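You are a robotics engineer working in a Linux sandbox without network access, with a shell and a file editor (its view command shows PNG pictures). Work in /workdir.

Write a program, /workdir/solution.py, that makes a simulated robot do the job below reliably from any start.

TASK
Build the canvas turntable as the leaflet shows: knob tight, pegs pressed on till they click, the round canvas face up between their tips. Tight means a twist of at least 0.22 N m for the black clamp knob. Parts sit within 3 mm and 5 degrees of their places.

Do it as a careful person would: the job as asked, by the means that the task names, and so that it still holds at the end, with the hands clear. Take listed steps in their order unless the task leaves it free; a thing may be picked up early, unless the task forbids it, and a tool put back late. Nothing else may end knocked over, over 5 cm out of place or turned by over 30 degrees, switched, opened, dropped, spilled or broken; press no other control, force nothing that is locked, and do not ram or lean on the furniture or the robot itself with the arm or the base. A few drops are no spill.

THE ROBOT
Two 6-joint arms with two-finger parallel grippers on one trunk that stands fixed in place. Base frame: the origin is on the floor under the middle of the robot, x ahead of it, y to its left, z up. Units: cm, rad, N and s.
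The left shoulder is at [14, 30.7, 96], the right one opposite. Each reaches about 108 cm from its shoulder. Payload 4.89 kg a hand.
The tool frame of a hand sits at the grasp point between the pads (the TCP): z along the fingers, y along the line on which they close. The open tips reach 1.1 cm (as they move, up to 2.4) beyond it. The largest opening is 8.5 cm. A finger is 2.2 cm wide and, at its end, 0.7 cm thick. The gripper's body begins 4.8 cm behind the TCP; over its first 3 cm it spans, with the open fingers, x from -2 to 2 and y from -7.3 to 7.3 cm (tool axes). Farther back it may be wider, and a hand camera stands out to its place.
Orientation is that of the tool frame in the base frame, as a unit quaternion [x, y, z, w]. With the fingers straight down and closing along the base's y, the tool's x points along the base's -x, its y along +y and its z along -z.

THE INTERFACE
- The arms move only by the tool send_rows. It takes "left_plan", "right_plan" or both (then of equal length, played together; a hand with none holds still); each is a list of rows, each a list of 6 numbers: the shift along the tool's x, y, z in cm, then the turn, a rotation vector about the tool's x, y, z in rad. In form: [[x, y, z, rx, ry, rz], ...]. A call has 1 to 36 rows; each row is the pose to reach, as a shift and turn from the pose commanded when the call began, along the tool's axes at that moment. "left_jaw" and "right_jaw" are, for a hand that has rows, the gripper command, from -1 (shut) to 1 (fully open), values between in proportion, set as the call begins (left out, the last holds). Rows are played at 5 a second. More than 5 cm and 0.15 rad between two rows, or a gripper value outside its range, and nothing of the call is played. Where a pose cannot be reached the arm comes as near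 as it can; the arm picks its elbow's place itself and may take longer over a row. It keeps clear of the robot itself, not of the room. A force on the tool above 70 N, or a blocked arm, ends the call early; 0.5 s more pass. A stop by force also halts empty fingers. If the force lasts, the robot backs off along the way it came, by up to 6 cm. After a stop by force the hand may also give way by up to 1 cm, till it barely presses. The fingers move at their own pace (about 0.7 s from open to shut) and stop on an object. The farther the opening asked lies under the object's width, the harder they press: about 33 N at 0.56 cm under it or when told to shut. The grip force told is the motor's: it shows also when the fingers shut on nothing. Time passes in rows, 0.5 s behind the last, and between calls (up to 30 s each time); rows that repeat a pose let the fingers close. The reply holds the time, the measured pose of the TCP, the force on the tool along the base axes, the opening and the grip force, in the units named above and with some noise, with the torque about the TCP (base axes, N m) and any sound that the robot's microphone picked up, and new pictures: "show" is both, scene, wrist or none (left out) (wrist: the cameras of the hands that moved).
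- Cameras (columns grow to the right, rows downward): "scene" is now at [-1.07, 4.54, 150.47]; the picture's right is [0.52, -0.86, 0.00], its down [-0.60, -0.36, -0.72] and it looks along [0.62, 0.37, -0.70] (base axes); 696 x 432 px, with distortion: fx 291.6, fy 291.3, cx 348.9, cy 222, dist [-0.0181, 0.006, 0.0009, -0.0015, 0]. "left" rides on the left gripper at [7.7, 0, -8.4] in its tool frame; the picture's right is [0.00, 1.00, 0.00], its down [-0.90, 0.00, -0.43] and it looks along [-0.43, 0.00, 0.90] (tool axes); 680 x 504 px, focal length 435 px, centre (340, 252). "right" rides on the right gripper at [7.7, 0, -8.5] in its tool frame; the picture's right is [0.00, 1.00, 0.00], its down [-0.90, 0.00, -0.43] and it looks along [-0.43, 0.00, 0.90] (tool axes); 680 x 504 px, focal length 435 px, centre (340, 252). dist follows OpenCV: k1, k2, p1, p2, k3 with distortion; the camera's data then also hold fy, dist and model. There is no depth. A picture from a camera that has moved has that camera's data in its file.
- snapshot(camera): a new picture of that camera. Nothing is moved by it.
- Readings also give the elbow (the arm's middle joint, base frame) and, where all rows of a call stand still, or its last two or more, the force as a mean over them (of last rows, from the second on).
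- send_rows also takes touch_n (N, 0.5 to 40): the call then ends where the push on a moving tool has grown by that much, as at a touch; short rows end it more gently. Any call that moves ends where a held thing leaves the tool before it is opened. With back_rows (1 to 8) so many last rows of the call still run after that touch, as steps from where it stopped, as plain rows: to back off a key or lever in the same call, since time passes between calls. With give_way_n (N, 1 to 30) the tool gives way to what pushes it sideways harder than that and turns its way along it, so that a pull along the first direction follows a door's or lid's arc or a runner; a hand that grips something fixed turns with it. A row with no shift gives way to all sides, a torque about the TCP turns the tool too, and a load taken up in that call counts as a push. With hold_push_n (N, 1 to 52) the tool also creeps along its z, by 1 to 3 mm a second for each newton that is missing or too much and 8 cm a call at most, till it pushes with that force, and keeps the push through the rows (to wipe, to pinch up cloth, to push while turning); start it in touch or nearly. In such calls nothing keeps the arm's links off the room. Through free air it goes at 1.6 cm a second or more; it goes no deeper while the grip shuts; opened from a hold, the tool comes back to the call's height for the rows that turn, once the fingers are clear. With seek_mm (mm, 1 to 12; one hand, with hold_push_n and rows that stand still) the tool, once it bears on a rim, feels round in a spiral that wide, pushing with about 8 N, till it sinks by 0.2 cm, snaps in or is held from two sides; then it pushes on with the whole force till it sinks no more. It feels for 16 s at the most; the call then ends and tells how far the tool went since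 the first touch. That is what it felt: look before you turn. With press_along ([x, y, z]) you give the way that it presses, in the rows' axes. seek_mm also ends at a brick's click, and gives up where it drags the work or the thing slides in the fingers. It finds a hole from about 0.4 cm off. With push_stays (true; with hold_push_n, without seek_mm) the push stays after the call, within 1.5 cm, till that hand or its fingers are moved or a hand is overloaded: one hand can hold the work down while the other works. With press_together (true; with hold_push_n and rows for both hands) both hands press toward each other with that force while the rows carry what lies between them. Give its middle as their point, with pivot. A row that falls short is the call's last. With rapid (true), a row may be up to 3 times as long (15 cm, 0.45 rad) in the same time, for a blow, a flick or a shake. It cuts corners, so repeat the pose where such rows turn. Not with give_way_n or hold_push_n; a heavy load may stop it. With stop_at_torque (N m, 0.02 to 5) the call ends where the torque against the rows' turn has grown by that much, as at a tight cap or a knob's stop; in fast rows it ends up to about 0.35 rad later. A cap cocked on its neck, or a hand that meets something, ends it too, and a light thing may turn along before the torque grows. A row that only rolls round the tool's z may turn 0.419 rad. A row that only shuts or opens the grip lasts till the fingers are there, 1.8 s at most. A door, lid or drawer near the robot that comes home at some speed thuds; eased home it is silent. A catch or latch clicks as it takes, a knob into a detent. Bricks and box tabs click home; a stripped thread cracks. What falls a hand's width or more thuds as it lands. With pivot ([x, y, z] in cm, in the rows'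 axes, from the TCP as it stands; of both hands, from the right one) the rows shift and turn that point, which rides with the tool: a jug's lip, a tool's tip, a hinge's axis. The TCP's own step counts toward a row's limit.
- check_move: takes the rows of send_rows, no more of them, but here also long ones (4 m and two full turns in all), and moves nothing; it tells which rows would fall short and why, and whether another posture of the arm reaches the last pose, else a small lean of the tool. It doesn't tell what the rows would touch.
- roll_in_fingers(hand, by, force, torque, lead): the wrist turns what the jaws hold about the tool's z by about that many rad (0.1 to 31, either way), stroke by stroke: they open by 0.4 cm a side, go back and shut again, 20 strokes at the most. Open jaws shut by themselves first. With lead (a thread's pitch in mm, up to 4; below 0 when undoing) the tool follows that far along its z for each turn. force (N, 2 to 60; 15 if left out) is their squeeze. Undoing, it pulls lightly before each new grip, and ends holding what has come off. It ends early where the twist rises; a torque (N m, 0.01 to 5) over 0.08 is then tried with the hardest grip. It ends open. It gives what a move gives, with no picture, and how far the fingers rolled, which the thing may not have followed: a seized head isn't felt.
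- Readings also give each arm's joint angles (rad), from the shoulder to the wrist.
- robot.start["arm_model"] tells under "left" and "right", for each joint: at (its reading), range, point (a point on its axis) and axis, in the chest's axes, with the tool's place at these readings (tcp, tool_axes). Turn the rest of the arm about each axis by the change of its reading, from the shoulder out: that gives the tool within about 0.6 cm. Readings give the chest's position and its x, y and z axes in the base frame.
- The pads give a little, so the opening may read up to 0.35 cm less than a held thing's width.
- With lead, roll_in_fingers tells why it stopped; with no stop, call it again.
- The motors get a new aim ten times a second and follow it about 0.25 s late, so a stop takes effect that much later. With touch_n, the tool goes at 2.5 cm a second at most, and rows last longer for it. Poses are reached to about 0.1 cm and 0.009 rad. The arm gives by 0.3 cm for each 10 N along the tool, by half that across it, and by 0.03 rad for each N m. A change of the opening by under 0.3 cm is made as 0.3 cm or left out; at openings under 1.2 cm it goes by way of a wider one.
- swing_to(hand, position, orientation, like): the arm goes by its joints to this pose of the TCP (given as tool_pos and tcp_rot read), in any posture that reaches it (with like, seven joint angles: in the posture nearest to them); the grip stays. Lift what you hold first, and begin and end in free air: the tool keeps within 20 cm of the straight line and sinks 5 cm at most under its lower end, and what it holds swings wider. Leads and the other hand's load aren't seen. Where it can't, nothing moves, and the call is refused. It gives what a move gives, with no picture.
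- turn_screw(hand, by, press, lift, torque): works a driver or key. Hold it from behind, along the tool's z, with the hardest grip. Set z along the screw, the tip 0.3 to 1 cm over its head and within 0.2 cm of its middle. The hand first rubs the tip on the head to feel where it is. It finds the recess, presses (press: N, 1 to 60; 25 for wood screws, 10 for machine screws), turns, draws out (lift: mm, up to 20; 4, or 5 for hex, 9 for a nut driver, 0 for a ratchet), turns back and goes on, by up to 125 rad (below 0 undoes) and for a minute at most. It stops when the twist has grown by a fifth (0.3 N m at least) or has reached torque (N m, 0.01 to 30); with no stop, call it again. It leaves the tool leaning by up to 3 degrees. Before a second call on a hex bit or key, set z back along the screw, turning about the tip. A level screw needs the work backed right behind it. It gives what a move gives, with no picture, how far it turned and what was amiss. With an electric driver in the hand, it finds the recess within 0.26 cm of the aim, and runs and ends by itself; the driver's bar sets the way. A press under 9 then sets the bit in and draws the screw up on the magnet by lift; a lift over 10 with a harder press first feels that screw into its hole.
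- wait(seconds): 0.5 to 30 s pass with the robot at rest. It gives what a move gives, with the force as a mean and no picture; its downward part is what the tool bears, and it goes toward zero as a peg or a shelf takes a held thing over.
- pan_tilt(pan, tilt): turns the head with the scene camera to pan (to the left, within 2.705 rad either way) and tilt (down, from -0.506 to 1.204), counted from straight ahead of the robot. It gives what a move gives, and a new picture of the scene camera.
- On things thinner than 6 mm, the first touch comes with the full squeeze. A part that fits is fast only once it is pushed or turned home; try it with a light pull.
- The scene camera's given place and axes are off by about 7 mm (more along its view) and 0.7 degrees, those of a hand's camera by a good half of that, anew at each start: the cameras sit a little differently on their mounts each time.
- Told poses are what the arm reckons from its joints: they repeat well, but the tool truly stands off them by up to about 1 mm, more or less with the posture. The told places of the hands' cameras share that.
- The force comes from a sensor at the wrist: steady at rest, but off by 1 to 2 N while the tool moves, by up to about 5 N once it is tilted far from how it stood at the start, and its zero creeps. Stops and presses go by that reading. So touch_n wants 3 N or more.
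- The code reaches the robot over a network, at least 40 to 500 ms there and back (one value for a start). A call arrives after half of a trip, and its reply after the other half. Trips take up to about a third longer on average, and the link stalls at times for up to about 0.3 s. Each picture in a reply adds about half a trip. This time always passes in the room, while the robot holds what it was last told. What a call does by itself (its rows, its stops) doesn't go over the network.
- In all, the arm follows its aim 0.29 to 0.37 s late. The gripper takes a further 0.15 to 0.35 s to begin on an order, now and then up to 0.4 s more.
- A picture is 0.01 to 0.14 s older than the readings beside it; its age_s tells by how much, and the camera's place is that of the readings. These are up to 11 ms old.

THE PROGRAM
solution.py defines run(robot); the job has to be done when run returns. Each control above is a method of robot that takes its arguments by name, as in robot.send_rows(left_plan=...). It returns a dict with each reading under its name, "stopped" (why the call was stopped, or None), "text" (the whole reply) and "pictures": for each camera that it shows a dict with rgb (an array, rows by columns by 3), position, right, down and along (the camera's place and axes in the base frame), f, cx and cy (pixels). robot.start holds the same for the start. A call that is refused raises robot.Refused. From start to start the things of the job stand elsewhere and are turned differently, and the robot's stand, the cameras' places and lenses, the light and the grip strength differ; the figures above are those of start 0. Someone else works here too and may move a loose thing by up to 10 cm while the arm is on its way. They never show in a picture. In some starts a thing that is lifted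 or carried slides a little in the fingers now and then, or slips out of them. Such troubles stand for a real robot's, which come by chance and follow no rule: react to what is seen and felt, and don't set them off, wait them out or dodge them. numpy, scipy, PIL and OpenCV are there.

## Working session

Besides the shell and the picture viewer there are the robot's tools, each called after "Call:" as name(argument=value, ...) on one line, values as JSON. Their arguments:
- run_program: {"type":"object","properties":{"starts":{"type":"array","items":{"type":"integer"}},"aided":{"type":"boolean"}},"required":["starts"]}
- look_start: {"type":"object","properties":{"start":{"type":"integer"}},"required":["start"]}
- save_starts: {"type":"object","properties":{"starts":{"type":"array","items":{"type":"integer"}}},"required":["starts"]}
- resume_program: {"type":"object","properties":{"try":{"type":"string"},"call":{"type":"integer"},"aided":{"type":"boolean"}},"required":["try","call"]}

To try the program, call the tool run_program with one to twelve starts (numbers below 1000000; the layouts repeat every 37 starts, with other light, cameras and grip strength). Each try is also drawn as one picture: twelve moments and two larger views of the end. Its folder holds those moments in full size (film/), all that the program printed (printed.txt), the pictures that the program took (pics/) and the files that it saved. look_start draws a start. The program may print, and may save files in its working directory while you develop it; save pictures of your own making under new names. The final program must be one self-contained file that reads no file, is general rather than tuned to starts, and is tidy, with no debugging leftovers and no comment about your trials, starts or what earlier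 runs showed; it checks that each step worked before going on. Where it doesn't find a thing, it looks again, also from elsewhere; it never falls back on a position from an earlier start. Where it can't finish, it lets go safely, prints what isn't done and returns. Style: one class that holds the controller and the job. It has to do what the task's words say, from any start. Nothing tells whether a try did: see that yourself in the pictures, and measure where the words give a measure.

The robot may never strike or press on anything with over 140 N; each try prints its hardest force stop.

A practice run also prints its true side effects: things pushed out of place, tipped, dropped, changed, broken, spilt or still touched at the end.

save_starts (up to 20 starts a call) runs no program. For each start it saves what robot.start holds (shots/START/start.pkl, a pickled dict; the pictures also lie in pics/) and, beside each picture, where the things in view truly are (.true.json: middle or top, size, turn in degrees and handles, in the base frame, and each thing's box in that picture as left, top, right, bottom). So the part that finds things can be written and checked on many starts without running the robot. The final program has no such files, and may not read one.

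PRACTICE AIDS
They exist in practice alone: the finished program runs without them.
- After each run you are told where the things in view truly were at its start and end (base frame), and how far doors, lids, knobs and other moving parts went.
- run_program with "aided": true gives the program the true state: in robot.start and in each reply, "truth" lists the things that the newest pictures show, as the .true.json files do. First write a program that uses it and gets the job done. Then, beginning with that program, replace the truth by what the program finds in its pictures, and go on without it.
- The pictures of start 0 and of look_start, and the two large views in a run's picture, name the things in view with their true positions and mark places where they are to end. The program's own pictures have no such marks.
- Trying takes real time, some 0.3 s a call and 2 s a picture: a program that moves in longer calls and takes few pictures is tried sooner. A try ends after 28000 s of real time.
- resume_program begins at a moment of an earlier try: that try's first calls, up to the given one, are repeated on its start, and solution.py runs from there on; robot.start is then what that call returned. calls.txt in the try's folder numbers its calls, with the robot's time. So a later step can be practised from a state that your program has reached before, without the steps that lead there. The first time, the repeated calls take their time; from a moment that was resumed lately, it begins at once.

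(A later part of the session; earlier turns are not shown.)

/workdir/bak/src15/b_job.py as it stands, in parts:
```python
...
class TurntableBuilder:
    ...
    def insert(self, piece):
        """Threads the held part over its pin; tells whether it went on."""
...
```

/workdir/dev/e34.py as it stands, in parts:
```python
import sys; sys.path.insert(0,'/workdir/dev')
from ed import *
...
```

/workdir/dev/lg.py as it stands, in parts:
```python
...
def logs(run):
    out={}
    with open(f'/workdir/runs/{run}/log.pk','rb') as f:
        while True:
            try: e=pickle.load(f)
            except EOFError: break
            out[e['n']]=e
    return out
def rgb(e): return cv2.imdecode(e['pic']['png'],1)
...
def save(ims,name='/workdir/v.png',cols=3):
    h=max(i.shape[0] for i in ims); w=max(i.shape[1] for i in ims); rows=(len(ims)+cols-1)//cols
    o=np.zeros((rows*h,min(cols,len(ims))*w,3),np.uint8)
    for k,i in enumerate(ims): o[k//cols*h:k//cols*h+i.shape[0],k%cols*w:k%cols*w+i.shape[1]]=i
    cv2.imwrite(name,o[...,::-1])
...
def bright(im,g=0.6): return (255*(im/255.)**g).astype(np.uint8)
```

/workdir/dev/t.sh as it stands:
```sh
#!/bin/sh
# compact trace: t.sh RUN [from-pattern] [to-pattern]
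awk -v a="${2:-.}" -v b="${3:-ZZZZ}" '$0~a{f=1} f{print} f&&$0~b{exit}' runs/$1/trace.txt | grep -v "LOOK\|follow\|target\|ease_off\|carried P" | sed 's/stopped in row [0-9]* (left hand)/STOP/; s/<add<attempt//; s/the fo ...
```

Call:
run_program(starts=[100,101,102,103,104,105,106,107], aided=true)

```text
start 100: the program ran to its end; ended at 656 s after 302 calls; force stops 0; side effects: none; picture: runs/028_start100/film.png
truly, at the start (base frame, cm): turntable foot middle [64.4, 47.1, 77.2], turned -46.0 degrees; bronze thrust washer middle [41.1, 82.1, 75.9], turned -42.0 degrees; ball bearing middle [71.8, 32.1, 75.4], turned -49.0 degrees; aluminium platter middle [50.9, 74.6, 78.7], turned -22.0 degrees; purple turntable arm middle [31.2, 70.1, 76.6], turned 48.0 degrees; purple turntable arm middle [35.2, 66.5, 76.6], turned -132.0 degrees; purple turntable arm middle [39.2, 62.9, 76.6], turned -132.0 degrees; purple turntable arm middle [43.3, 59.3, 76.6], turned 48.0 degrees; yellow clamp ring middle [76.9, 26.2, 75.5], turned -49.0 degrees; round blank canvas middle [87.5, 33.9, 79.7], turned -49.0 degrees; black clamp knob middle [82.6, 19.7, 75.8], turned -49.0 degrees; orange canvas peg middle [66.7, 26.5, 77.2], turned -49.0 degrees; orange canvas peg middle [70.3, 22.4, 77.2], turned -49.0 degrees; orange canvas peg middle [73.8, 18.3, 77.2], turned -49.0 degrees; orange canvas peg middle [77.4, 14.3, 77.2], turned -49.0 degrees; arm board middle [42.9, 71.0, 75.4], turned -42.0 degrees
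truly, at the end (base frame, cm): turntable foot middle [64.4, 47.1, 77.2], turned -46.0 degrees; aluminium platter middle [64.5, 47.1, 81.4], turned -33.0 degrees; purple turntable arm middle [59.7, 50.2, 82.1], turned 147.0 degrees; purple turntable arm middle [61.4, 42.3, 82.1], turned -123.0 degrees; purple turntable arm middle [67.6, 51.9, 82.1], turned 57.0 degrees; yellow clamp ring middle [76.9, 26.2, 75.5], turned -49.0 degrees; round blank canvas middle [87.5, 33.9, 79.7], turned -49.0 degrees; black clamp knob middle [82.6, 19.7, 75.8], turned -49.0 degrees; orange canvas peg middle [66.7, 26.5, 77.2], turned -49.0 degrees; orange canvas peg middle [70.3, 22.4, 77.2], turned -49.0 degrees; orange canvas peg middle [73.8, 18.3, 77.2], turned -49.0 degrees; orange canvas peg middle [77.4, 14.3, 77.2], turned -49.0 degrees; turntable leaflet middle [80.9, 74.2, 87.3], turned -45.0 degrees; canvas board middle [81.8, 29.0, 76.4], turned -49.0 degrees; arm board middle [42.9, 71.0, 75.4], turned -42.0 degrees
truly, parts that move: berry bottle lid turns from 0 (shut) to 150 (open) degrees: 0 at the start, 0 to 0 on the way, 0 at the end
washer@42 bearing@63 platter@81 arm@97 arm@113 arm@131 DROP@140 The arm slipped from the fingers.
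arm FAILED@144 arm FAILED@156 The arm isn't to be found.
arm FAILED@190 arm FAILED@202 arm FAILED@218 arm FAILED@226 arm FAILED@234 arm FAILED@242 arm FAILED@250 arm FAILED@258 arm FAILED@264 arm FAILED@300 Stopped: the arm won't go into its place. Not done: arm, ring, knob, peg, peg, peg, peg, canvas.

start 101: the program ran to its end; ended at 196 s after 112 calls; force stops 0; side effects: none; picture: runs/028_start101/film.png
truly, at the start (base frame, cm): turntable foot middle [61.1, 53.8, 77.2], turned -81.0 degrees; ball bearing middle [72.7, 32.4, 75.4], turned -44.0 degrees; aluminium platter middle [50.9, 73.5, 78.7], turned -25.0 degrees; purple turntable arm middle [34.9, 66.2, 76.6], turned -135.0 degrees; purple turntable arm middle [38.7, 62.4, 76.6], turned -135.0 degrees; purple turntable arm middle [42.5, 58.6, 76.6], turned 45.0 degrees; yellow clamp ring middle [78.3, 27.0, 75.5], turned -44.0 degrees; round blank canvas middle [88.2, 35.4, 79.7], turned -44.0 degrees; black clamp knob middle [84.5, 20.9, 75.8], turned -44.0 degrees; orange canvas peg middle [68.1, 26.4, 77.2], turned -44.0 degrees; orange canvas peg middle [72.0, 22.6, 77.2], turned -44.0 degrees; orange canvas peg middle [75.8, 18.9, 77.2], turned -44.0 degrees; orange canvas peg middle [79.7, 15.1, 77.2], turned -44.0 degrees; arm board middle [42.8, 70.3, 75.4], turned -45.0 degrees
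truly, at the end (base frame, cm): turntable foot middle [61.1, 53.8, 77.2], turned -81.0 degrees; bronze thrust washer middle [65.1, 53.9, 76.6], turned -173.0 degrees; ball bearing middle [72.7, 32.4, 75.4], turned -44.0 degrees; aluminium platter middle [50.9, 73.5, 78.7], turned -25.0 degrees; purple turntable arm middle [31.1, 70.1, 76.6], turned 45.0 degrees; yellow clamp ring middle [78.3, 27.0, 75.5], turned -44.0 degrees; round blank canvas middle [88.2, 35.4, 79.7], turned -44.0 degrees; black clamp knob middle [84.5, 20.9, 75.8], turned -44.0 degrees; orange canvas peg middle [68.1, 26.4, 77.2], turned -44.0 degrees; orange canvas peg middle [72.0, 22.6, 77.2], turned -44.0 degrees; orange canvas peg middle [75.8, 18.9, 77.2], turned -44.0 degrees; orange canvas peg middle [79.7, 15.1, 77.2], turned -44.0 degrees; turntable leaflet middle [87.3, 68.4, 87.3], turned -41.0 degrees; arm board middle [42.8, 70.3, 75.4], turned -45.0 degrees; canvas board middle [83.0, 30.1, 76.4], turned -44.0 degrees
The washer slipped from the fingers.
washer FAILED@31 washer FAILED@42 washer FAILED@48 washer FAILED@54 washer FAILED@60 washer FAILED@66 washer FAILED@72 washer FAILED@78 washer FAILED@84 washer FAILED@90 washer FAILED@99 The washer slipped from the fingers.
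washer FAILED@110 Stopped: the washer won't go into its place. Not done: washer, bearing, platter, arm, arm, arm, arm, ring, knob, peg, peg, peg, peg, canvas.

start 102: the program ran to its end; ended at 858 s after 426 calls; force stops 0; side effects: none; picture: runs/028_start102/film.png
truly, at the start (base frame, cm): turntable foot middle [63.0, 53.5, 77.2], turned -36.0 degrees; bronze thrust washer middle [41.5, 80.9, 75.9], turned -43.0 degrees; ball bearing middle [74.4, 33.9, 75.4], turned -49.0 degrees; aluminium platter middle [51.2, 73.3, 78.7], turned -23.0 degrees; purple turntable arm middle [31.5, 69.1, 76.6], turned 47.0 degrees; purple turntable arm middle [35.4, 65.4, 76.6], turned -133.0 degrees; purple turntable arm middle [39.4, 61.7, 76.6], turned -133.0 degrees; purple turntable arm middle [43.3, 58.1, 76.6], turned 47.0 degrees; yellow clamp ring middle [79.5, 28.0, 75.5], turned -49.0 degrees; round blank canvas middle [90.2, 35.6, 79.7], turned -49.0 degrees; black clamp knob middle [85.2, 21.4, 75.8], turned -49.0 degrees; orange canvas peg middle [69.4, 28.3, 77.2], turned -49.0 degrees; orange canvas peg middle [72.9, 24.2, 77.2], turned -49.0 degrees; orange canvas peg middle [76.4, 20.2, 77.2], turned -49.0 degrees; orange canvas peg middle [80.0, 16.1, 77.2], turned -49.0 degrees; arm board middle [43.2, 69.8, 75.4], turned -43.0 degrees
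truly, at the end (base frame, cm): turntable foot middle [63.0, 53.5, 77.2], turned -36.0 degrees; aluminium platter middle [63.0, 53.5, 81.4], turned -34.0 degrees; purple turntable arm middle [67.7, 50.3, 82.1], turned -34.0 degrees; purple turntable arm middle [58.3, 56.7, 82.1], turned 146.0 degrees; purple turntable arm middle [59.8, 48.8, 82.1], turned -122.0 degrees; purple turntable arm middle [66.2, 58.2, 82.1], turned 56.0 degrees; yellow clamp ring middle [63.0, 53.5, 82.6], turned -14.0 degrees; round blank canvas middle [78.0, 49.0, 75.3], turned -38.0 degrees; black clamp knob middle [63.0, 53.5, 84.1], turned -75.0 degrees; orange canvas peg middle [67.6, 60.3, 84.4], turned 23.0 degrees; orange canvas peg middle [58.5, 46.6, 84.4], turned -12.0 degrees; orange canvas peg middle [69.8, 48.9, 84.4], turned -74.0 degrees; turntable leaflet middle [90.2, 68.6, 87.3], turned -47.0 degrees; canvas board middle [84.5, 30.7, 76.4], turned -49.0 degrees
truly, parts that move: gold bottle lid turns from 0 (shut) to 150 (open) degrees: 0 at the start, 0 to 0 on the way, 0 at the end; berry bottle lid turns from 0 (shut) to 150 (open) degrees: 0 at the start, 0 to 0 on the way, 0 at the end
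washer@38 bearing@54 DROP@63 The platter slipped from the fingers.
platter FAILED@67 platter@85 arm@101 arm@117 arm@133 arm@149 DROP@158 The ring slipped from the fingers.
ring FAILED@162 ring FAILED@174 ring FAILED@190 ring@206 DROP@215 The knob slipped from the fingers.
knob FAILED@219 knob FAILED@227 knob@286 peg@307 peg@327 The peg slipped from the fingers.
peg FAILED@338 DROP@349 The peg slipped from the fingers.
peg FAILED@353 peg@376 peg@398 DROP@414 The canvas slipped from the fingers.
canvas FAILED@416 Stopped: the canvas lies flat, where no finger gets under it. Not done: canvas.

start 103: the program ran to its end; ended at 1020 s after 505 calls; force stops 0; side effects: none; picture: runs/028_start103/film.png
truly, at the start (base frame, cm): turntable foot middle [57.6, 51.3, 77.2], turned -34.0 degrees; bronze thrust washer middle [41.5, 81.5, 75.9], turned -45.0 degrees; ball bearing middle [70.9, 32.0, 75.4], turned -43.0 degrees; aluminium platter middle [50.9, 73.5, 78.7], turned -25.0 degrees; purple turntable arm middle [31.1, 70.1, 76.6], turned 45.0 degrees; purple turntable arm middle [34.9, 66.2, 76.6], turned -135.0 degrees; purple turntable arm middle [38.7, 62.4, 76.6], turned -135.0 degrees; purple turntable arm middle [42.5, 58.6, 76.6], turned 45.0 degrees; yellow clamp ring middle [76.6, 26.7, 75.5], turned -43.0 degrees; round blank canvas middle [86.3, 35.5, 79.7], turned -43.0 degrees; black clamp knob middle [83.0, 20.8, 75.8], turned -43.0 degrees; orange canvas peg middle [66.5, 25.9, 77.2], turned -43.0 degrees; orange canvas peg middle [70.4, 22.2, 77.2], turned -43.0 degrees; orange canvas peg middle [74.4, 18.6, 77.2], turned -43.0 degrees; orange canvas peg middle [78.3, 14.9, 77.2], turned -43.0 degrees; arm board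 middle [42.8, 70.3, 75.4], turned -45.0 degrees
truly, at the end (base frame, cm): turntable foot middle [57.6, 51.3, 77.2], turned -34.0 degrees; bronze thrust washer middle [57.6, 51.4, 77.2], turned 28.0 degrees; aluminium platter middle [57.6, 51.3, 81.4], turned -119.0 degrees; purple turntable arm middle [62.7, 48.6, 82.1], turned -28.0 degrees; purple turntable arm middle [52.6, 54.1, 82.1], turned 152.0 degrees; purple turntable arm middle [54.9, 46.3, 82.1], turned -117.0 degrees; yellow clamp ring middle [57.6, 51.3, 82.6], turned -40.0 degrees; round blank canvas middle [57.3, 51.2, 85.4], turned -48.0 degrees; black clamp knob middle [57.6, 51.3, 84.1], turned -41.0 degrees; orange canvas peg middle [61.8, 58.7, 84.4], turned 20.0 degrees; orange canvas peg middle [50.3, 55.3, 84.4], turned -67.0 degrees; orange canvas peg middle [53.7, 44.0, 84.3], turned -21.0 degrees; orange canvas peg middle [65.1, 47.3, 84.4], turned -69.0 degrees; arm board middle [42.8, 70.3, 75.4], turned -45.0 degrees; turntable leaflet middle [88.2, 66.5, 87.3], turned -45.0 degrees
truly, parts that move: violet bottle lid turns from 0 (shut) to 150 (open) degrees: 0 at the start, 0 to 0 on the way, 0 at the end; berry bottle lid turns from 0 (shut) to 150 (open) degrees: 0 at the start, 0 to 0 on the way, 0 at the end
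DROP@29 The washer slipped from the fingers.
washer FAILED@33 The washer slipped from the fingers.
washer FAILED@47 The washer slipped from the fingers.
washer FAILED@60 The washer slipped from the fingers.
washer FAILED@73 washer FAILED@93 washer FAILED@103 washer FAILED@123 washer@143 bearing@159 DROP@168 The platter slipped from the fingers.
platter FAILED@172 platter@192 arm@209 arm@225 arm@241 DROP@250 The arm slipped from the fingers.
arm FAILED@254 arm@273 ring@289 DROP@298 The knob slipped from the fingers.
knob FAILED@302 knob@362 peg@384 peg@404 peg FAILED@410 peg@433 DROP@442 The peg slipped from the fingers.
peg FAILED@446 peg@470 DROP@486 Stopped: row 1 steps farther than a row can; nothing moved. Not done: canvas.

start 104: the program ran to its end; ended at 1443 s after 340 calls; force stops 0; side effects: none; picture: runs/028_start104/film.png
truly, at the start (base frame, cm): turntable foot middle [59.8, 49.8, 77.2], turned -58.0 degrees; bronze thrust washer middle [41.2, 81.4, 75.9], turned -43.0 degrees; ball bearing middle [73.8, 33.3, 75.4], turned -51.0 degrees; aluminium platter middle [50.8, 73.7, 78.7], turned -23.0 degrees; purple turntable arm middle [31.1, 69.6, 76.6], turned 47.0 degrees; purple turntable arm middle [35.1, 65.9, 76.6], turned -133.0 degrees; purple turntable arm middle [39.0, 62.2, 76.6], turned -133.0 degrees; purple turntable arm middle [43.0, 58.5, 76.6], turned 47.0 degrees; yellow clamp ring middle [78.7, 27.3, 75.5], turned -51.0 degrees; round blank canvas middle [89.5, 34.6, 79.7], turned -51.0 degrees; black clamp knob middle [84.2, 20.5, 75.8], turned -51.0 degrees; orange canvas peg middle [68.5, 27.8, 77.2], turned -51.0 degrees; orange canvas peg middle [72.0, 23.7, 77.2], turned -51.0 degrees; orange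 canvas peg middle [75.4, 19.5, 77.2], turned -51.0 degrees; orange canvas peg middle [78.8, 15.3, 77.2], turned -51.0 degrees; arm board middle [42.8, 70.3, 75.4], turned -43.0 degrees
truly, at the end (base frame, cm): turntable foot middle [59.8, 49.8, 77.2], turned -58.0 degrees; bronze thrust washer middle [59.8, 49.7, 77.2], turned -151.0 degrees; ball bearing middle [59.8, 49.8, 77.9], turned -48.0 degrees; purple turntable arm middle [31.1, 69.6, 76.6], turned 47.0 degrees; yellow clamp ring middle [78.7, 27.3, 75.5], turned -51.0 degrees; round blank canvas middle [89.5, 34.6, 79.7], turned -51.0 degrees; black clamp knob middle [84.2, 20.5, 75.8], turned -51.0 degrees; orange canvas peg middle [68.5, 27.8, 77.2], turned -51.0 degrees; orange canvas peg middle [72.0, 23.7, 77.2], turned -51.0 degrees; orange canvas peg middle [75.4, 19.5, 77.2], turned -51.0 degrees; orange canvas peg middle [78.8, 15.3, 77.2], turned -51.0 degrees; arm board middle [42.8, 70.3, 75.4], turned -43.0 degrees; turntable leaflet middle [91.0, 68.4, 87.3], turned -37.0 degrees; canvas board middle [83.7, 29.8, 76.4], turned -51.0 degrees
washer@36 bearing@55 DROP@64 The platter slipped from the fingers.
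platter FAILED@68 The platter isn't to be found.
platter FAILED@90 The platter isn't to be found.
platter FAILED@114 The platter isn't to be found.
platter FAILED@138 The platter isn't to be found.
platter FAILED@162 The platter isn't to be found.
platter FAILED@186 The platter isn't to be found.
platter FAILED@210 The platter isn't to be found.
platter FAILED@234 The platter isn't to be found.
platter FAILED@258 The platter isn't to be found.
platter FAILED@290 The platter isn't to be found.
platter FAILED@314 The platter isn't to be found.
platter FAILED@338 Stopped: the platter won't go into its place. Not done: platter, arm, arm, arm, arm, ring, knob, peg, peg, peg, peg, canvas.

start 105: the program ran to its end; ended at 1047 s after 564 calls; force stops 0; side effects: tt peg1 on the floor; picture: runs/028_start105/film.png
truly, at the start (base frame, cm): turntable foot middle [66.2, 47.8, 77.2], turned -49.0 degrees; bronze thrust washer middle [42.8, 81.2, 75.9], turned -44.0 degrees; ball bearing middle [73.6, 32.9, 75.4], turned -50.0 degrees; aluminium platter middle [52.4, 73.5, 78.7], turned -24.0 degrees; purple turntable arm middle [32.6, 69.5, 76.6], turned 46.0 degrees; purple turntable arm middle [36.5, 65.8, 76.6], turned -134.0 degrees; purple turntable arm middle [40.4, 62.1, 76.6], turned -134.0 degrees; purple turntable arm middle [44.3, 58.4, 76.6], turned 46.0 degrees; yellow clamp ring middle [78.6, 27.0, 75.5], turned -50.0 degrees; round blank canvas middle [89.4, 34.4, 79.7], turned -50.0 degrees; black clamp knob middle [84.2, 20.3, 75.8], turned -50.0 degrees; orange canvas peg middle [68.5, 27.4, 77.2], turned -50.0 degrees; orange canvas peg middle [71.9, 23.3, 77.2], turned -50.0 degrees; orange canvas peg middle [75.4, 19.2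, 77.2], turned -50.0 degrees; orange canvas peg middle [78.9, 15.0, 77.2], turned -50.0 degrees; arm board middle [44.3, 70.1, 75.4], turned -44.0 degrees
truly, at the end (base frame, cm): turntable foot middle [66.2, 47.8, 77.2], turned -49.0 degrees; aluminium platter middle [66.2, 47.9, 81.4], turned -38.0 degrees; purple turntable arm middle [70.7, 44.4, 82.1], turned -38.0 degrees; purple turntable arm middle [61.7, 51.3, 82.1], turned 142.0 degrees; purple turntable arm middle [62.8, 43.4, 82.1], turned -126.0 degrees; purple turntable arm middle [69.7, 52.4, 82.1], turned 53.0 degrees; yellow clamp ring middle [66.2, 47.9, 82.6], turned -42.0 degrees; round blank canvas middle [89.4, 34.4, 79.7], turned -50.0 degrees; black clamp knob middle [66.2, 47.9, 84.1], turned -38.0 degrees; orange canvas peg middle [71.2, 54.4, 84.4], turned 18.0 degrees; orange canvas peg middle [46.8, 32.2, 1.2], turned 175.0 degrees; orange canvas peg middle [59.7, 52.9, 84.4], turned -80.0 degrees; orange canvas peg middle [61.3, 41.3, 84.4], turned -23.0 degrees; turntable leaflet middle [88.9, 70.6, 87.3], turned -54.0 degrees; canvas board middle [83.6, 29.6, 76.4], turned -50.0 degrees; arm board middle [44.3, 70.1, 75.4], turned -44.0 degrees
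truly, parts that move: violet bottle lid turns from 0 (shut) to 150 (open) degrees: 0 at the start, 0 to 0 on the way, 0 at the end; teal bottle lid turns from 0 (shut) to 150 (open) degrees: 0 at the start, 0 to 0 on the way, 0 at the end; berry bottle lid turns from 0 (shut) to 150 (open) degrees: 0 at the start, 0 to 0 on the way, 0 at the end
washer@38 bearing@59 platter@75 DROP@84 The arm slipped from the fingers.
arm FAILED@88 arm@104 arm@120 arm@136 arm@152 ring@168 knob@227 peg@249 DROP@258 The peg slipped from the fingers.
peg FAILED@262 peg@305 peg@346 The peg isn't to be found.
peg FAILED@364 The peg isn't to be found.
peg FAILED@382 The peg isn't to be found.
peg FAILED@400 The peg isn't to be found.
peg FAILED@418 The peg isn't to be found.
peg FAILED@436 The peg isn't to be found.
peg FAILED@454 The peg isn't to be found.
peg FAILED@472 The peg isn't to be found.
peg FAILED@490 The peg isn't to be found.
peg FAILED@508 The peg isn't to be found.
peg FAILED@526 The peg isn't to be found.
peg FAILED@544 The peg isn't to be found.
peg FAILED@562 Stopped: the peg won't go into its place. Not done: peg, canvas.

start 106: the program ran to its end; ended at 735 s after 367 calls; force stops 0; side effects: none; picture: runs/028_start106/film.png
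truly, at the start (base frame, cm): turntable foot middle [59.6, 54.1, 77.2], turned -36.0 degrees; bronze thrust washer middle [41.5, 81.5, 75.9], turned -45.0 degrees; ball bearing middle [71.4, 32.3, 75.4], turned -45.0 degrees; aluminium platter middle [50.9, 73.5, 78.7], turned -25.0 degrees; purple turntable arm middle [31.1, 70.1, 76.6], turned 45.0 degrees; purple turntable arm middle [34.9, 66.2, 76.6], turned -135.0 degrees; purple turntable arm middle [38.7, 62.4, 76.6], turned -135.0 degrees; purple turntable arm middle [42.5, 58.6, 76.6], turned 45.0 degrees; yellow clamp ring middle [76.9, 26.8, 75.5], turned -45.0 degrees; round blank canvas middle [87.0, 35.2, 79.7], turned -45.0 degrees; black clamp knob middle [83.1, 20.7, 75.8], turned -45.0 degrees; orange canvas peg middle [66.8, 26.4, 77.2], turned -45.0 degrees; orange canvas peg middle [70.6, 22.6, 77.2], turned -45.0 degrees; orange canvas peg middle [74.4, 18.7, 77.2], turned -45.0 degrees; orange canvas peg middle [78.3, 14.9, 77.2], turned -45.0 degrees; arm board middle [42.8, 70.3, 75.4], turned -45.0 degrees
truly, at the end (base frame, cm): turntable foot middle [59.6, 54.1, 77.2], turned -36.0 degrees; aluminium platter middle [59.5, 54.1, 81.4], turned -31.0 degrees; purple turntable arm middle [54.7, 57.0, 82.1], turned 149.0 degrees; purple turntable arm middle [56.6, 49.2, 82.1], turned -119.0 degrees; round blank canvas middle [59.6, 54.1, 86.6], turned -58.0 degrees; orange canvas peg middle [63.8, 61.1, 84.4], turned 16.0 degrees; orange canvas peg middle [52.5, 58.3, 84.4], turned -72.0 degrees; orange canvas peg middle [55.4, 47.0, 84.4], turned 14.0 degrees; orange canvas peg middle [66.6, 49.8, 84.4], turned -66.0 degrees; turntable leaflet middle [79.6, 79.4, 87.3], turned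 -50.0 degrees; arm board middle [42.8, 70.3, 75.4], turned -45.0 degrees
truly, parts that move: violet bottle lid turns from 0 (shut) to 150 (open) degrees: 0 at the start, 0 to 0 on the way, 0 at the end; teal bottle lid turns from 0 (shut) to 150 (open) degrees: 0 at the start, 0 to 0 on the way, 0 at the end; berry bottle lid turns from 0 (shut) to 150 (open) degrees: 0 at the start, 0 to 0 on the way, 0 at the end
DROP@29 The washer slipped from the fingers.
washer FAILED@33 washer@51 bearing@67 platter@83 arm@99 arm@115 arm@131 arm@147 ring@163 DROP@172 The knob slipped from the fingers.
knob FAILED@176 knob@237 peg@258 peg@280 DROP@289 The peg slipped from the fingers.
peg FAILED@293 peg@315 peg@337 canvas@367 The turntable is built.

start 107: the program ran to its end; ended at 1015 s after 496 calls; force stops 0; side effects: none; picture: runs/028_start107/film.png
truly, at the start (base frame, cm): turntable foot middle [66.0, 55.2, 77.2], turned -66.0 degrees; bronze thrust washer middle [42.1, 81.1, 75.9], turned -42.0 degrees; ball bearing middle [71.6, 32.2, 75.4], turned -47.0 degrees; aluminium platter middle [52.0, 73.7, 78.7], turned -22.0 degrees; purple turntable arm middle [32.3, 69.1, 76.6], turned 48.0 degrees; purple turntable arm middle [36.4, 65.5, 76.6], turned -132.0 degrees; purple turntable arm middle [40.4, 61.9, 76.6], turned -132.0 degrees; purple turntable arm middle [44.4, 58.3, 76.6], turned 48.0 degrees; yellow clamp ring middle [76.9, 26.5, 75.5], turned -47.0 degrees; round blank canvas middle [87.2, 34.6, 79.7], turned -47.0 degrees; black clamp knob middle [82.9, 20.2, 75.8], turned -47.0 degrees; orange canvas peg middle [66.7, 26.4, 77.2], turned -47.0 degrees; orange canvas peg middle [70.4, 22.5, 77.2], turned -47.0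 degrees; orange canvas peg middle [74.1, 18.5, 77.2], turned -47.0 degrees; orange canvas peg middle [77.9, 14.6, 77.2], turned -47.0 degrees; arm board middle [44.0, 70.0, 75.4], turned -42.0 degrees
truly, at the end (base frame, cm): turntable foot middle [66.0, 55.2, 77.2], turned -66.0 degrees; aluminium platter middle [66.1, 55.2, 81.4], turned -36.0 degrees; purple turntable arm middle [61.5, 58.5, 82.1], turned 144.0 degrees; purple turntable arm middle [62.7, 50.6, 82.1], turned -125.0 degrees; round blank canvas middle [66.0, 55.0, 86.6], turned -66.0 degrees; orange canvas peg middle [72.8, 50.3, 84.4], turned 132.0 degrees; orange canvas peg middle [71.0, 61.8, 84.4], turned 13.0 degrees; orange canvas peg middle [59.5, 60.0, 84.4], turned -80.0 degrees; orange canvas peg middle [61.2, 48.4, 84.4], turned 17.0 degrees; turntable leaflet middle [88.9, 69.6, 87.3], turned -43.0 degrees; canvas board middle [81.7, 29.4, 76.4], turned -47.0 degrees; arm board middle [44.0, 70.0, 75.4], turned -42.0 degrees
truly, parts that move: violet bottle lid turns from 0 (shut) to 150 (open) degrees: 0 at the start, 0 to 0 on the way, 0 at the end; teal bottle lid turns from 0 (shut) to 150 (open) degrees: 0 at the start, 0 to 0 on the way, 0 at the end; gold bottle lid turns from 0 (shut) to 150 (open) degrees: 0 at the start, 0 to 0 on the way, 0 at the end
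washer@40 bearing@56 platter@72 arm@88 arm@104 arm@120 arm@136 DROP@145 The ring slipped from the fingers.
ring FAILED@149 ring FAILED@166 ring@183 knob@240 DROP@249 The peg slipped from the fingers.
peg FAILED@253 peg@277 peg@298 peg@318 peg FAILED@334 peg FAILED@350 peg@371 DROP@386 canvas FAILED@454 canvas@496 The turntable is built.
```

```bash
cd /workdir && dev/t.sh 028_start101 "#2[5-9] " | head -120
```

```text
#25 move<grasp<add n10 {'touch_n': 5} l[41.61, 81.54, 77.88] F[-0.3, 0.1, 0.0] Mz0.03 w5.05
#26 set_opening<grasp<add n1 {'left_jaw': -1.0} l[41.62, 81.54, 77.89] F[-0.5, 0.0, 0.0] Mz0.03 w3.51
    grasp (washer) -> True  
#27 move n6  l[41.61, 81.54, 81.88] F[-0.2, 0.1, -1.2] Mz0.0 w3.51
    measure_grip (~) -> True  grip [-0.02 -0.02  2.19] tilt [-0.2 -0.2] at [41.67 81.58 79.67] true ([41.6, 81.5, 79.9], -45.0, 0)
#29 travel<look_at_turntable<thread n16  l[64.18, 53.52, 89.99] F[-0.4, 0.6, -0.4] Mz0.0 w1.73 heard: thud STOP: the held thing left the tool; the commanded pose is now t
#30 travel<look_at_turntable<attempt n3  l[64.25, 53.61, 89.95] F[-0.8, 0.6, -0.2] Mz0.0 w0.0
===== washer FAILED@31
#32 travel<overlook<find n9 {'left_jaw': 1.0} l[64.83, 54.16, 110.23] F[-0.5, -0.3, -0.5] Mz0.01 w8.53
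#34 travel<peer<find n8 {'left_jaw': 0.18} l[67.32, 54.87, 88.25] F[-0.4, 0.5, -0.2] Mz0.02 w5.05
    find (washer) -> P[65.56 54.04 74.9 ] yaw0.0 tilt0.0  ([65.1, 53.9, 76.6], -174.0, 16)
    make_room (washer P[65.56 54.04 74.9 ] yaw0.0 tilt0.0) -> False  
#36 travel<grasp<add n5 {'touch_n': 9, 'left_jaw': 0.03} l[65.54, 54.04, 80.7] F[-0.5, 0.3, 0.0] Mz0.03 w4.43
#38 move<grasp<add n9 {'touch_n': 5} l[65.65, 54.1, 78.78] F[0.5, 0.3, 0.8] Mz0.01 w4.43 STOP: 
#39 move<grasp<add n3  l[65.66, 54.1, 78.92] F[0.2, 0.4, -0.1] Mz0.03 w4.43
#40 move<grasp<add n3  l[65.67, 54.11, 82.34] F[-0.1, 0.1, -0.8] Mz0.0 w4.43
    grasp (washer) -> False  
#41 travel<look_at_turntable<attempt n8  l[63.97, 53.7, 89.96] F[-0.3, 0.1, -0.2] Mz0.01 w4.43
===== washer FAILED@42
#43 travel<peer<find n11 {'left_jaw': 0.18} l[66.36, 56.03, 87.48] F[-0.4, 0.2, -0.4] Mz0.02 w5.05
    find (washer) -> P[65.3  54.02 75.7 ] yaw0.0 tilt0.0  ([65.1, 53.9, 76.6], -174.0, 16)
#45 travel<grasp<add n16 {'left_jaw': 0.18} l[65.25, 54.0, 81.4] F[-0.1, 0.1, -0.1] Mz0.02 w5.05
    grasp (washer) -> False  
#47 travel<look_at_turntable<attempt n7  l[63.99, 53.77, 89.95] F[-0.2, 0.4, -0.8] Mz-0.01 w5.05
===== washer FAILED@48
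#49 travel<peer<find n5 {'left_jaw': 0.18} l[67.32, 53.26, 88.25] F[-0.5, 0.2, 0.0] Mz0.02 w5.05
    find (washer) -> P[65.43 53.82 75.7 ] yaw0.0 tilt0.0  ([65.1, 53.9, 76.6], -174.0, 16)
#51 travel<grasp<add n5 {'left_jaw': 0.18} l[65.38, 53.8, 81.4] F[-0.5, 0.7, 0.2] Mz0.03 w5.05
    grasp (washer) -> False  
#53 travel<look_at_turntable<attempt n7  l[64.0, 53.77, 89.93] F[-0.1, 0.3, -0.7] Mz0.02 w5.05
===== washer FAILED@54
#55 travel<peer<find n5 {'left_jaw': 0.18} l[67.46, 53.0, 88.25] F[-0.8, 0.9, -0.6] Mz0.02 w5.05
    find (washer) -> P[65.41 53.85 75.7 ] yaw0.0 tilt0.0  ([65.1, 53.9, 76.6], -174.0, 16)
#57 travel<grasp<add n5 {'left_jaw': 0.18} l[65.41, 53.84, 81.37] F[-0.7, 0.5, 0.4] Mz0.01 w5.05
    grasp (washer) -> False  
#59 travel<look_at_turntable<attempt n7  l[63.92, 53.75, 89.96] F[-0.3, 0.3, -0.2] Mz0.01 w5.05
===== washer FAILED@60
#61 travel<peer<find n5 {'left_jaw': 0.18} l[67.43, 53.1, 88.22] F[-0.8, 0.5, 0.0] Mz0.04 w5.05
    find (washer) -> P[65.4  53.81 75.7 ] yaw0.0 tilt0.0  ([65.1, 53.9, 76.6], -174.0, 16)
#63 travel<grasp<add n5 {'left_jaw': 0.18} l[65.38, 53.81, 81.43] F[-0.6, 0.9, 0.0] Mz0.03 w5.05
    grasp (washer) -> False  
#65 travel<look_at_turntable<attempt n7  l[63.91, 53.79, 89.97] F[-0.1, 0.0, -0.5] Mz0.0 w5.05
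===== washer FAILED@66
#67 travel<peer<find n5 {'left_jaw': 0.18} l[67.37, 53.0, 88.25] F[-0.5, 0.4, -0.4] Mz0.02 w5.05
    find (washer) -> P[65.41 53.8  75.7 ] yaw0.0 tilt0.0  ([65.1, 53.9, 76.6], -174.0, 16)
#69 travel<grasp<add n5 {'left_jaw': 0.18} l[65.45, 53.81, 81.45] F[-0.4, 0.3, -0.4] Mz0.03 w5.05
    grasp (washer) -> False  
#71 travel<look_at_turntable<attempt n7  l[63.97, 53.73, 89.95] F[-0.1, 0.4, -0.5] Mz0.01 w5.05
===== washer FAILED@72
#73 travel<peer<find n5 {'left_jaw': 0.18} l[67.42, 53.02, 88.22] F[-0.5, 0.4, 0.0] Mz0.01 w5.05
    find (washer) -> P[65.55 53.75 74.9 ] yaw0.0 tilt0.0  ([65.1, 53.9, 76.6], -174.0, 16)
    make_room (washer P[65.55 53.75 74.9 ] yaw0.0 tilt0.0) -> False  
#75 travel<grasp<add n16 {'touch_n': 9, 'left_jaw': 0.03} l[65.53, 53.78, 80.71] F[-0.5, 0.8, -0.1] Mz0.03 w4.43
    grasp (washer) -> False  
#77 travel<look_at_turntable<attempt n13  l[63.9, 53.69, 89.95] F[0.1, 0.6, -0.5] Mz-0.01 w4.43
===== washer FAILED@78
#79 travel<peer<find n11 {'left_jaw': 0.18} l[66.33, 55.77, 87.39] F[-0.3, 0.2, 0.2] Mz0.03 w5.05
    find (washer) -> P[65.34 54.03 75.7 ] yaw0.0 tilt0.0  ([65.1, 53.9, 76.6], -174.0, 16)
#81 travel<grasp<add n16 {'left_jaw': 0.18} l[65.31, 54.03, 81.4] F[-0.2, 0.7, 0.0] Mz0.04 w5.05
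    grasp (washer) -> False  
#83 travel<look_at_turntable<attempt n7  l[63.98, 53.81, 89.96] F[0.2, 0.0, -0.3] Mz0.01 w5.05
===== washer FAILED@84
#85 travel<peer<find n5 {'left_jaw': 0.18} l[67.33, 53.17, 88.24] F[-0.3, 0.3, -0.3] Mz0.01 w5.05
    find (washer) -> P[65.4  53.81 75.7 ] yaw0.0 tilt0.0  ([65.1, 53.9, 76.6], -174.0, 16)
#87 travel<grasp<add n5 {'left_jaw': 0.18} l[65.43, 53.8, 81.38] F[0.3, 0.7, 0.2] Mz0.03 w5.05
    grasp (washer) -> False  
#89 travel<look_at_turntable<attempt n7  l[63.94, 53.76, 89.97] F[0.3, 0.2, -0.4] Mz0.02 w5.05
===== washer FAILED@90
#91 travel<peer<find n5 {'left_jaw': 0.18} l[67.42, 53.02, 88.23] F[-0.1, 0.3, -0.1] Mz0.02 w5.05
    find (washer) -> P[65.4  53.82 75.7 ] yaw0.0 tilt0.0  ([65.1, 53.9, 76.6], -174.0, 16)
#93 travel<grasp<add n5 {'left_jaw': 0.18} l[65.36, 53.83, 81.46] F[-0.6, 0.3, 0.3] Mz0.03 w5.05
#95 move<grasp<add n9 {'touch_n': 5} l[65.44, 53.75, 78.75] F[-0.2, 0.0, 1.2] Mz0.05 w5.05 STOP: 
#96 move<grasp<add n3  l[65.43, 53.75, 78.85] F[-0.1, 0.4, -0.1] Mz0.03 w5.05
#97 move<grasp<add n3  l[65.4, 53.73, 82.36] F[0.1, 0.5, -0.7] Mz0.02 w5.05
    grasp (washer) -> False  
#98 travel<look_at_turntable<attempt n7  l[64.0, 53.7, 89.93] F[0.2, 0.3, -1.1] Mz0.01 w5.05
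===== washer FAILED@99
#100 travel<peer<find n8 {'left_jaw': 0.18} l[67.04, 55.23, 88.16] F[-0.4, 0.1, -0.1] Mz0.03 w5.05
#102 travel<peer<settled n13  l[64.92, 54.02, 88.33] F[-0.1, 0.4, -0.4] Mz0.02 w5.05
    find (washer) -> P[65.18 53.91 76.41] yaw1.9 tilt16.8  ([65.1, 53.9, 76.6], -174.0, 16)
    make_room (washer P[65.18 53.91 76.41] yaw1.9 tilt16.8) -> False  
#104 travel<grasp<add n21 {'left_jaw': 0.18} l[66.76, 53.95, 82.24] F[0.5, 0.0, 0.2] Mz0.04 w5.05
#106 move<grasp<add n9 {'touch_n': 5} l[65.82, 53.85, 78.94] F[0.3, -0.5, 0.1] Mz0.04 w5.05
#107 set_opening<grasp<add n1 {'left_jaw': -1.0} l[65.94, 53.82, 79.08] F[2.3, -1.5, 2.9] Mz0.0 w0.0
    grasp (washer) -> True  
#108 move n6  l[66.94, 53.91, 82.78] F[0.6, -0.5, -0.5] Mz0.0 w0.0
#109 travel<look_at_turntable<attempt n15  l[64.0, 53.7, 89.91] F[0.2, 0.2, -0.5] Mz0.01 w0.0
===== washer FAILED@110
#111 set_opening<let_go n1 {'left_jaw': 0.32} l[64.0, 53.7, 89.9] F[0.1, 0.2, -0.7] Mz0.01 w5.59
#112 move<let_go n4  l[63.95, 53.66, 95.94] F[0.0, 0.3, -0.8] Mz0.01 w5.59
```

```bash
cd /workdir && cat > dev/sh2.py <<'E'
import sys; sys.path.insert(0,'/workdir/dev')
from lg import *
ims=[]
for arg in sys.argv[1:]:
    run,ns=arg.split(':'); L=logs(run)
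    for n in map(int,ns.split(',')):
        e=L[min((k for k in L if k>=n),default=max(L))]
        im=cv2.resize(bright(rgb(e),0.75),None,fx=0.62,fy=0.62,interpolation=cv2.INTER_AREA); cv2.putText(im,f"{run[-3:]} {e['n']} {e['where'][:22]}",(5,20),0,0.55,(0,255,0),2); ims.append(im)
save(ims,cols=4)
E
python3 dev/sh2.py 028_start101:33,35,37,39 028_start100:144,146,150,194 028_start104:66,69,71,73 028_start102:415,417,419,421
```

```text
(no output)
```

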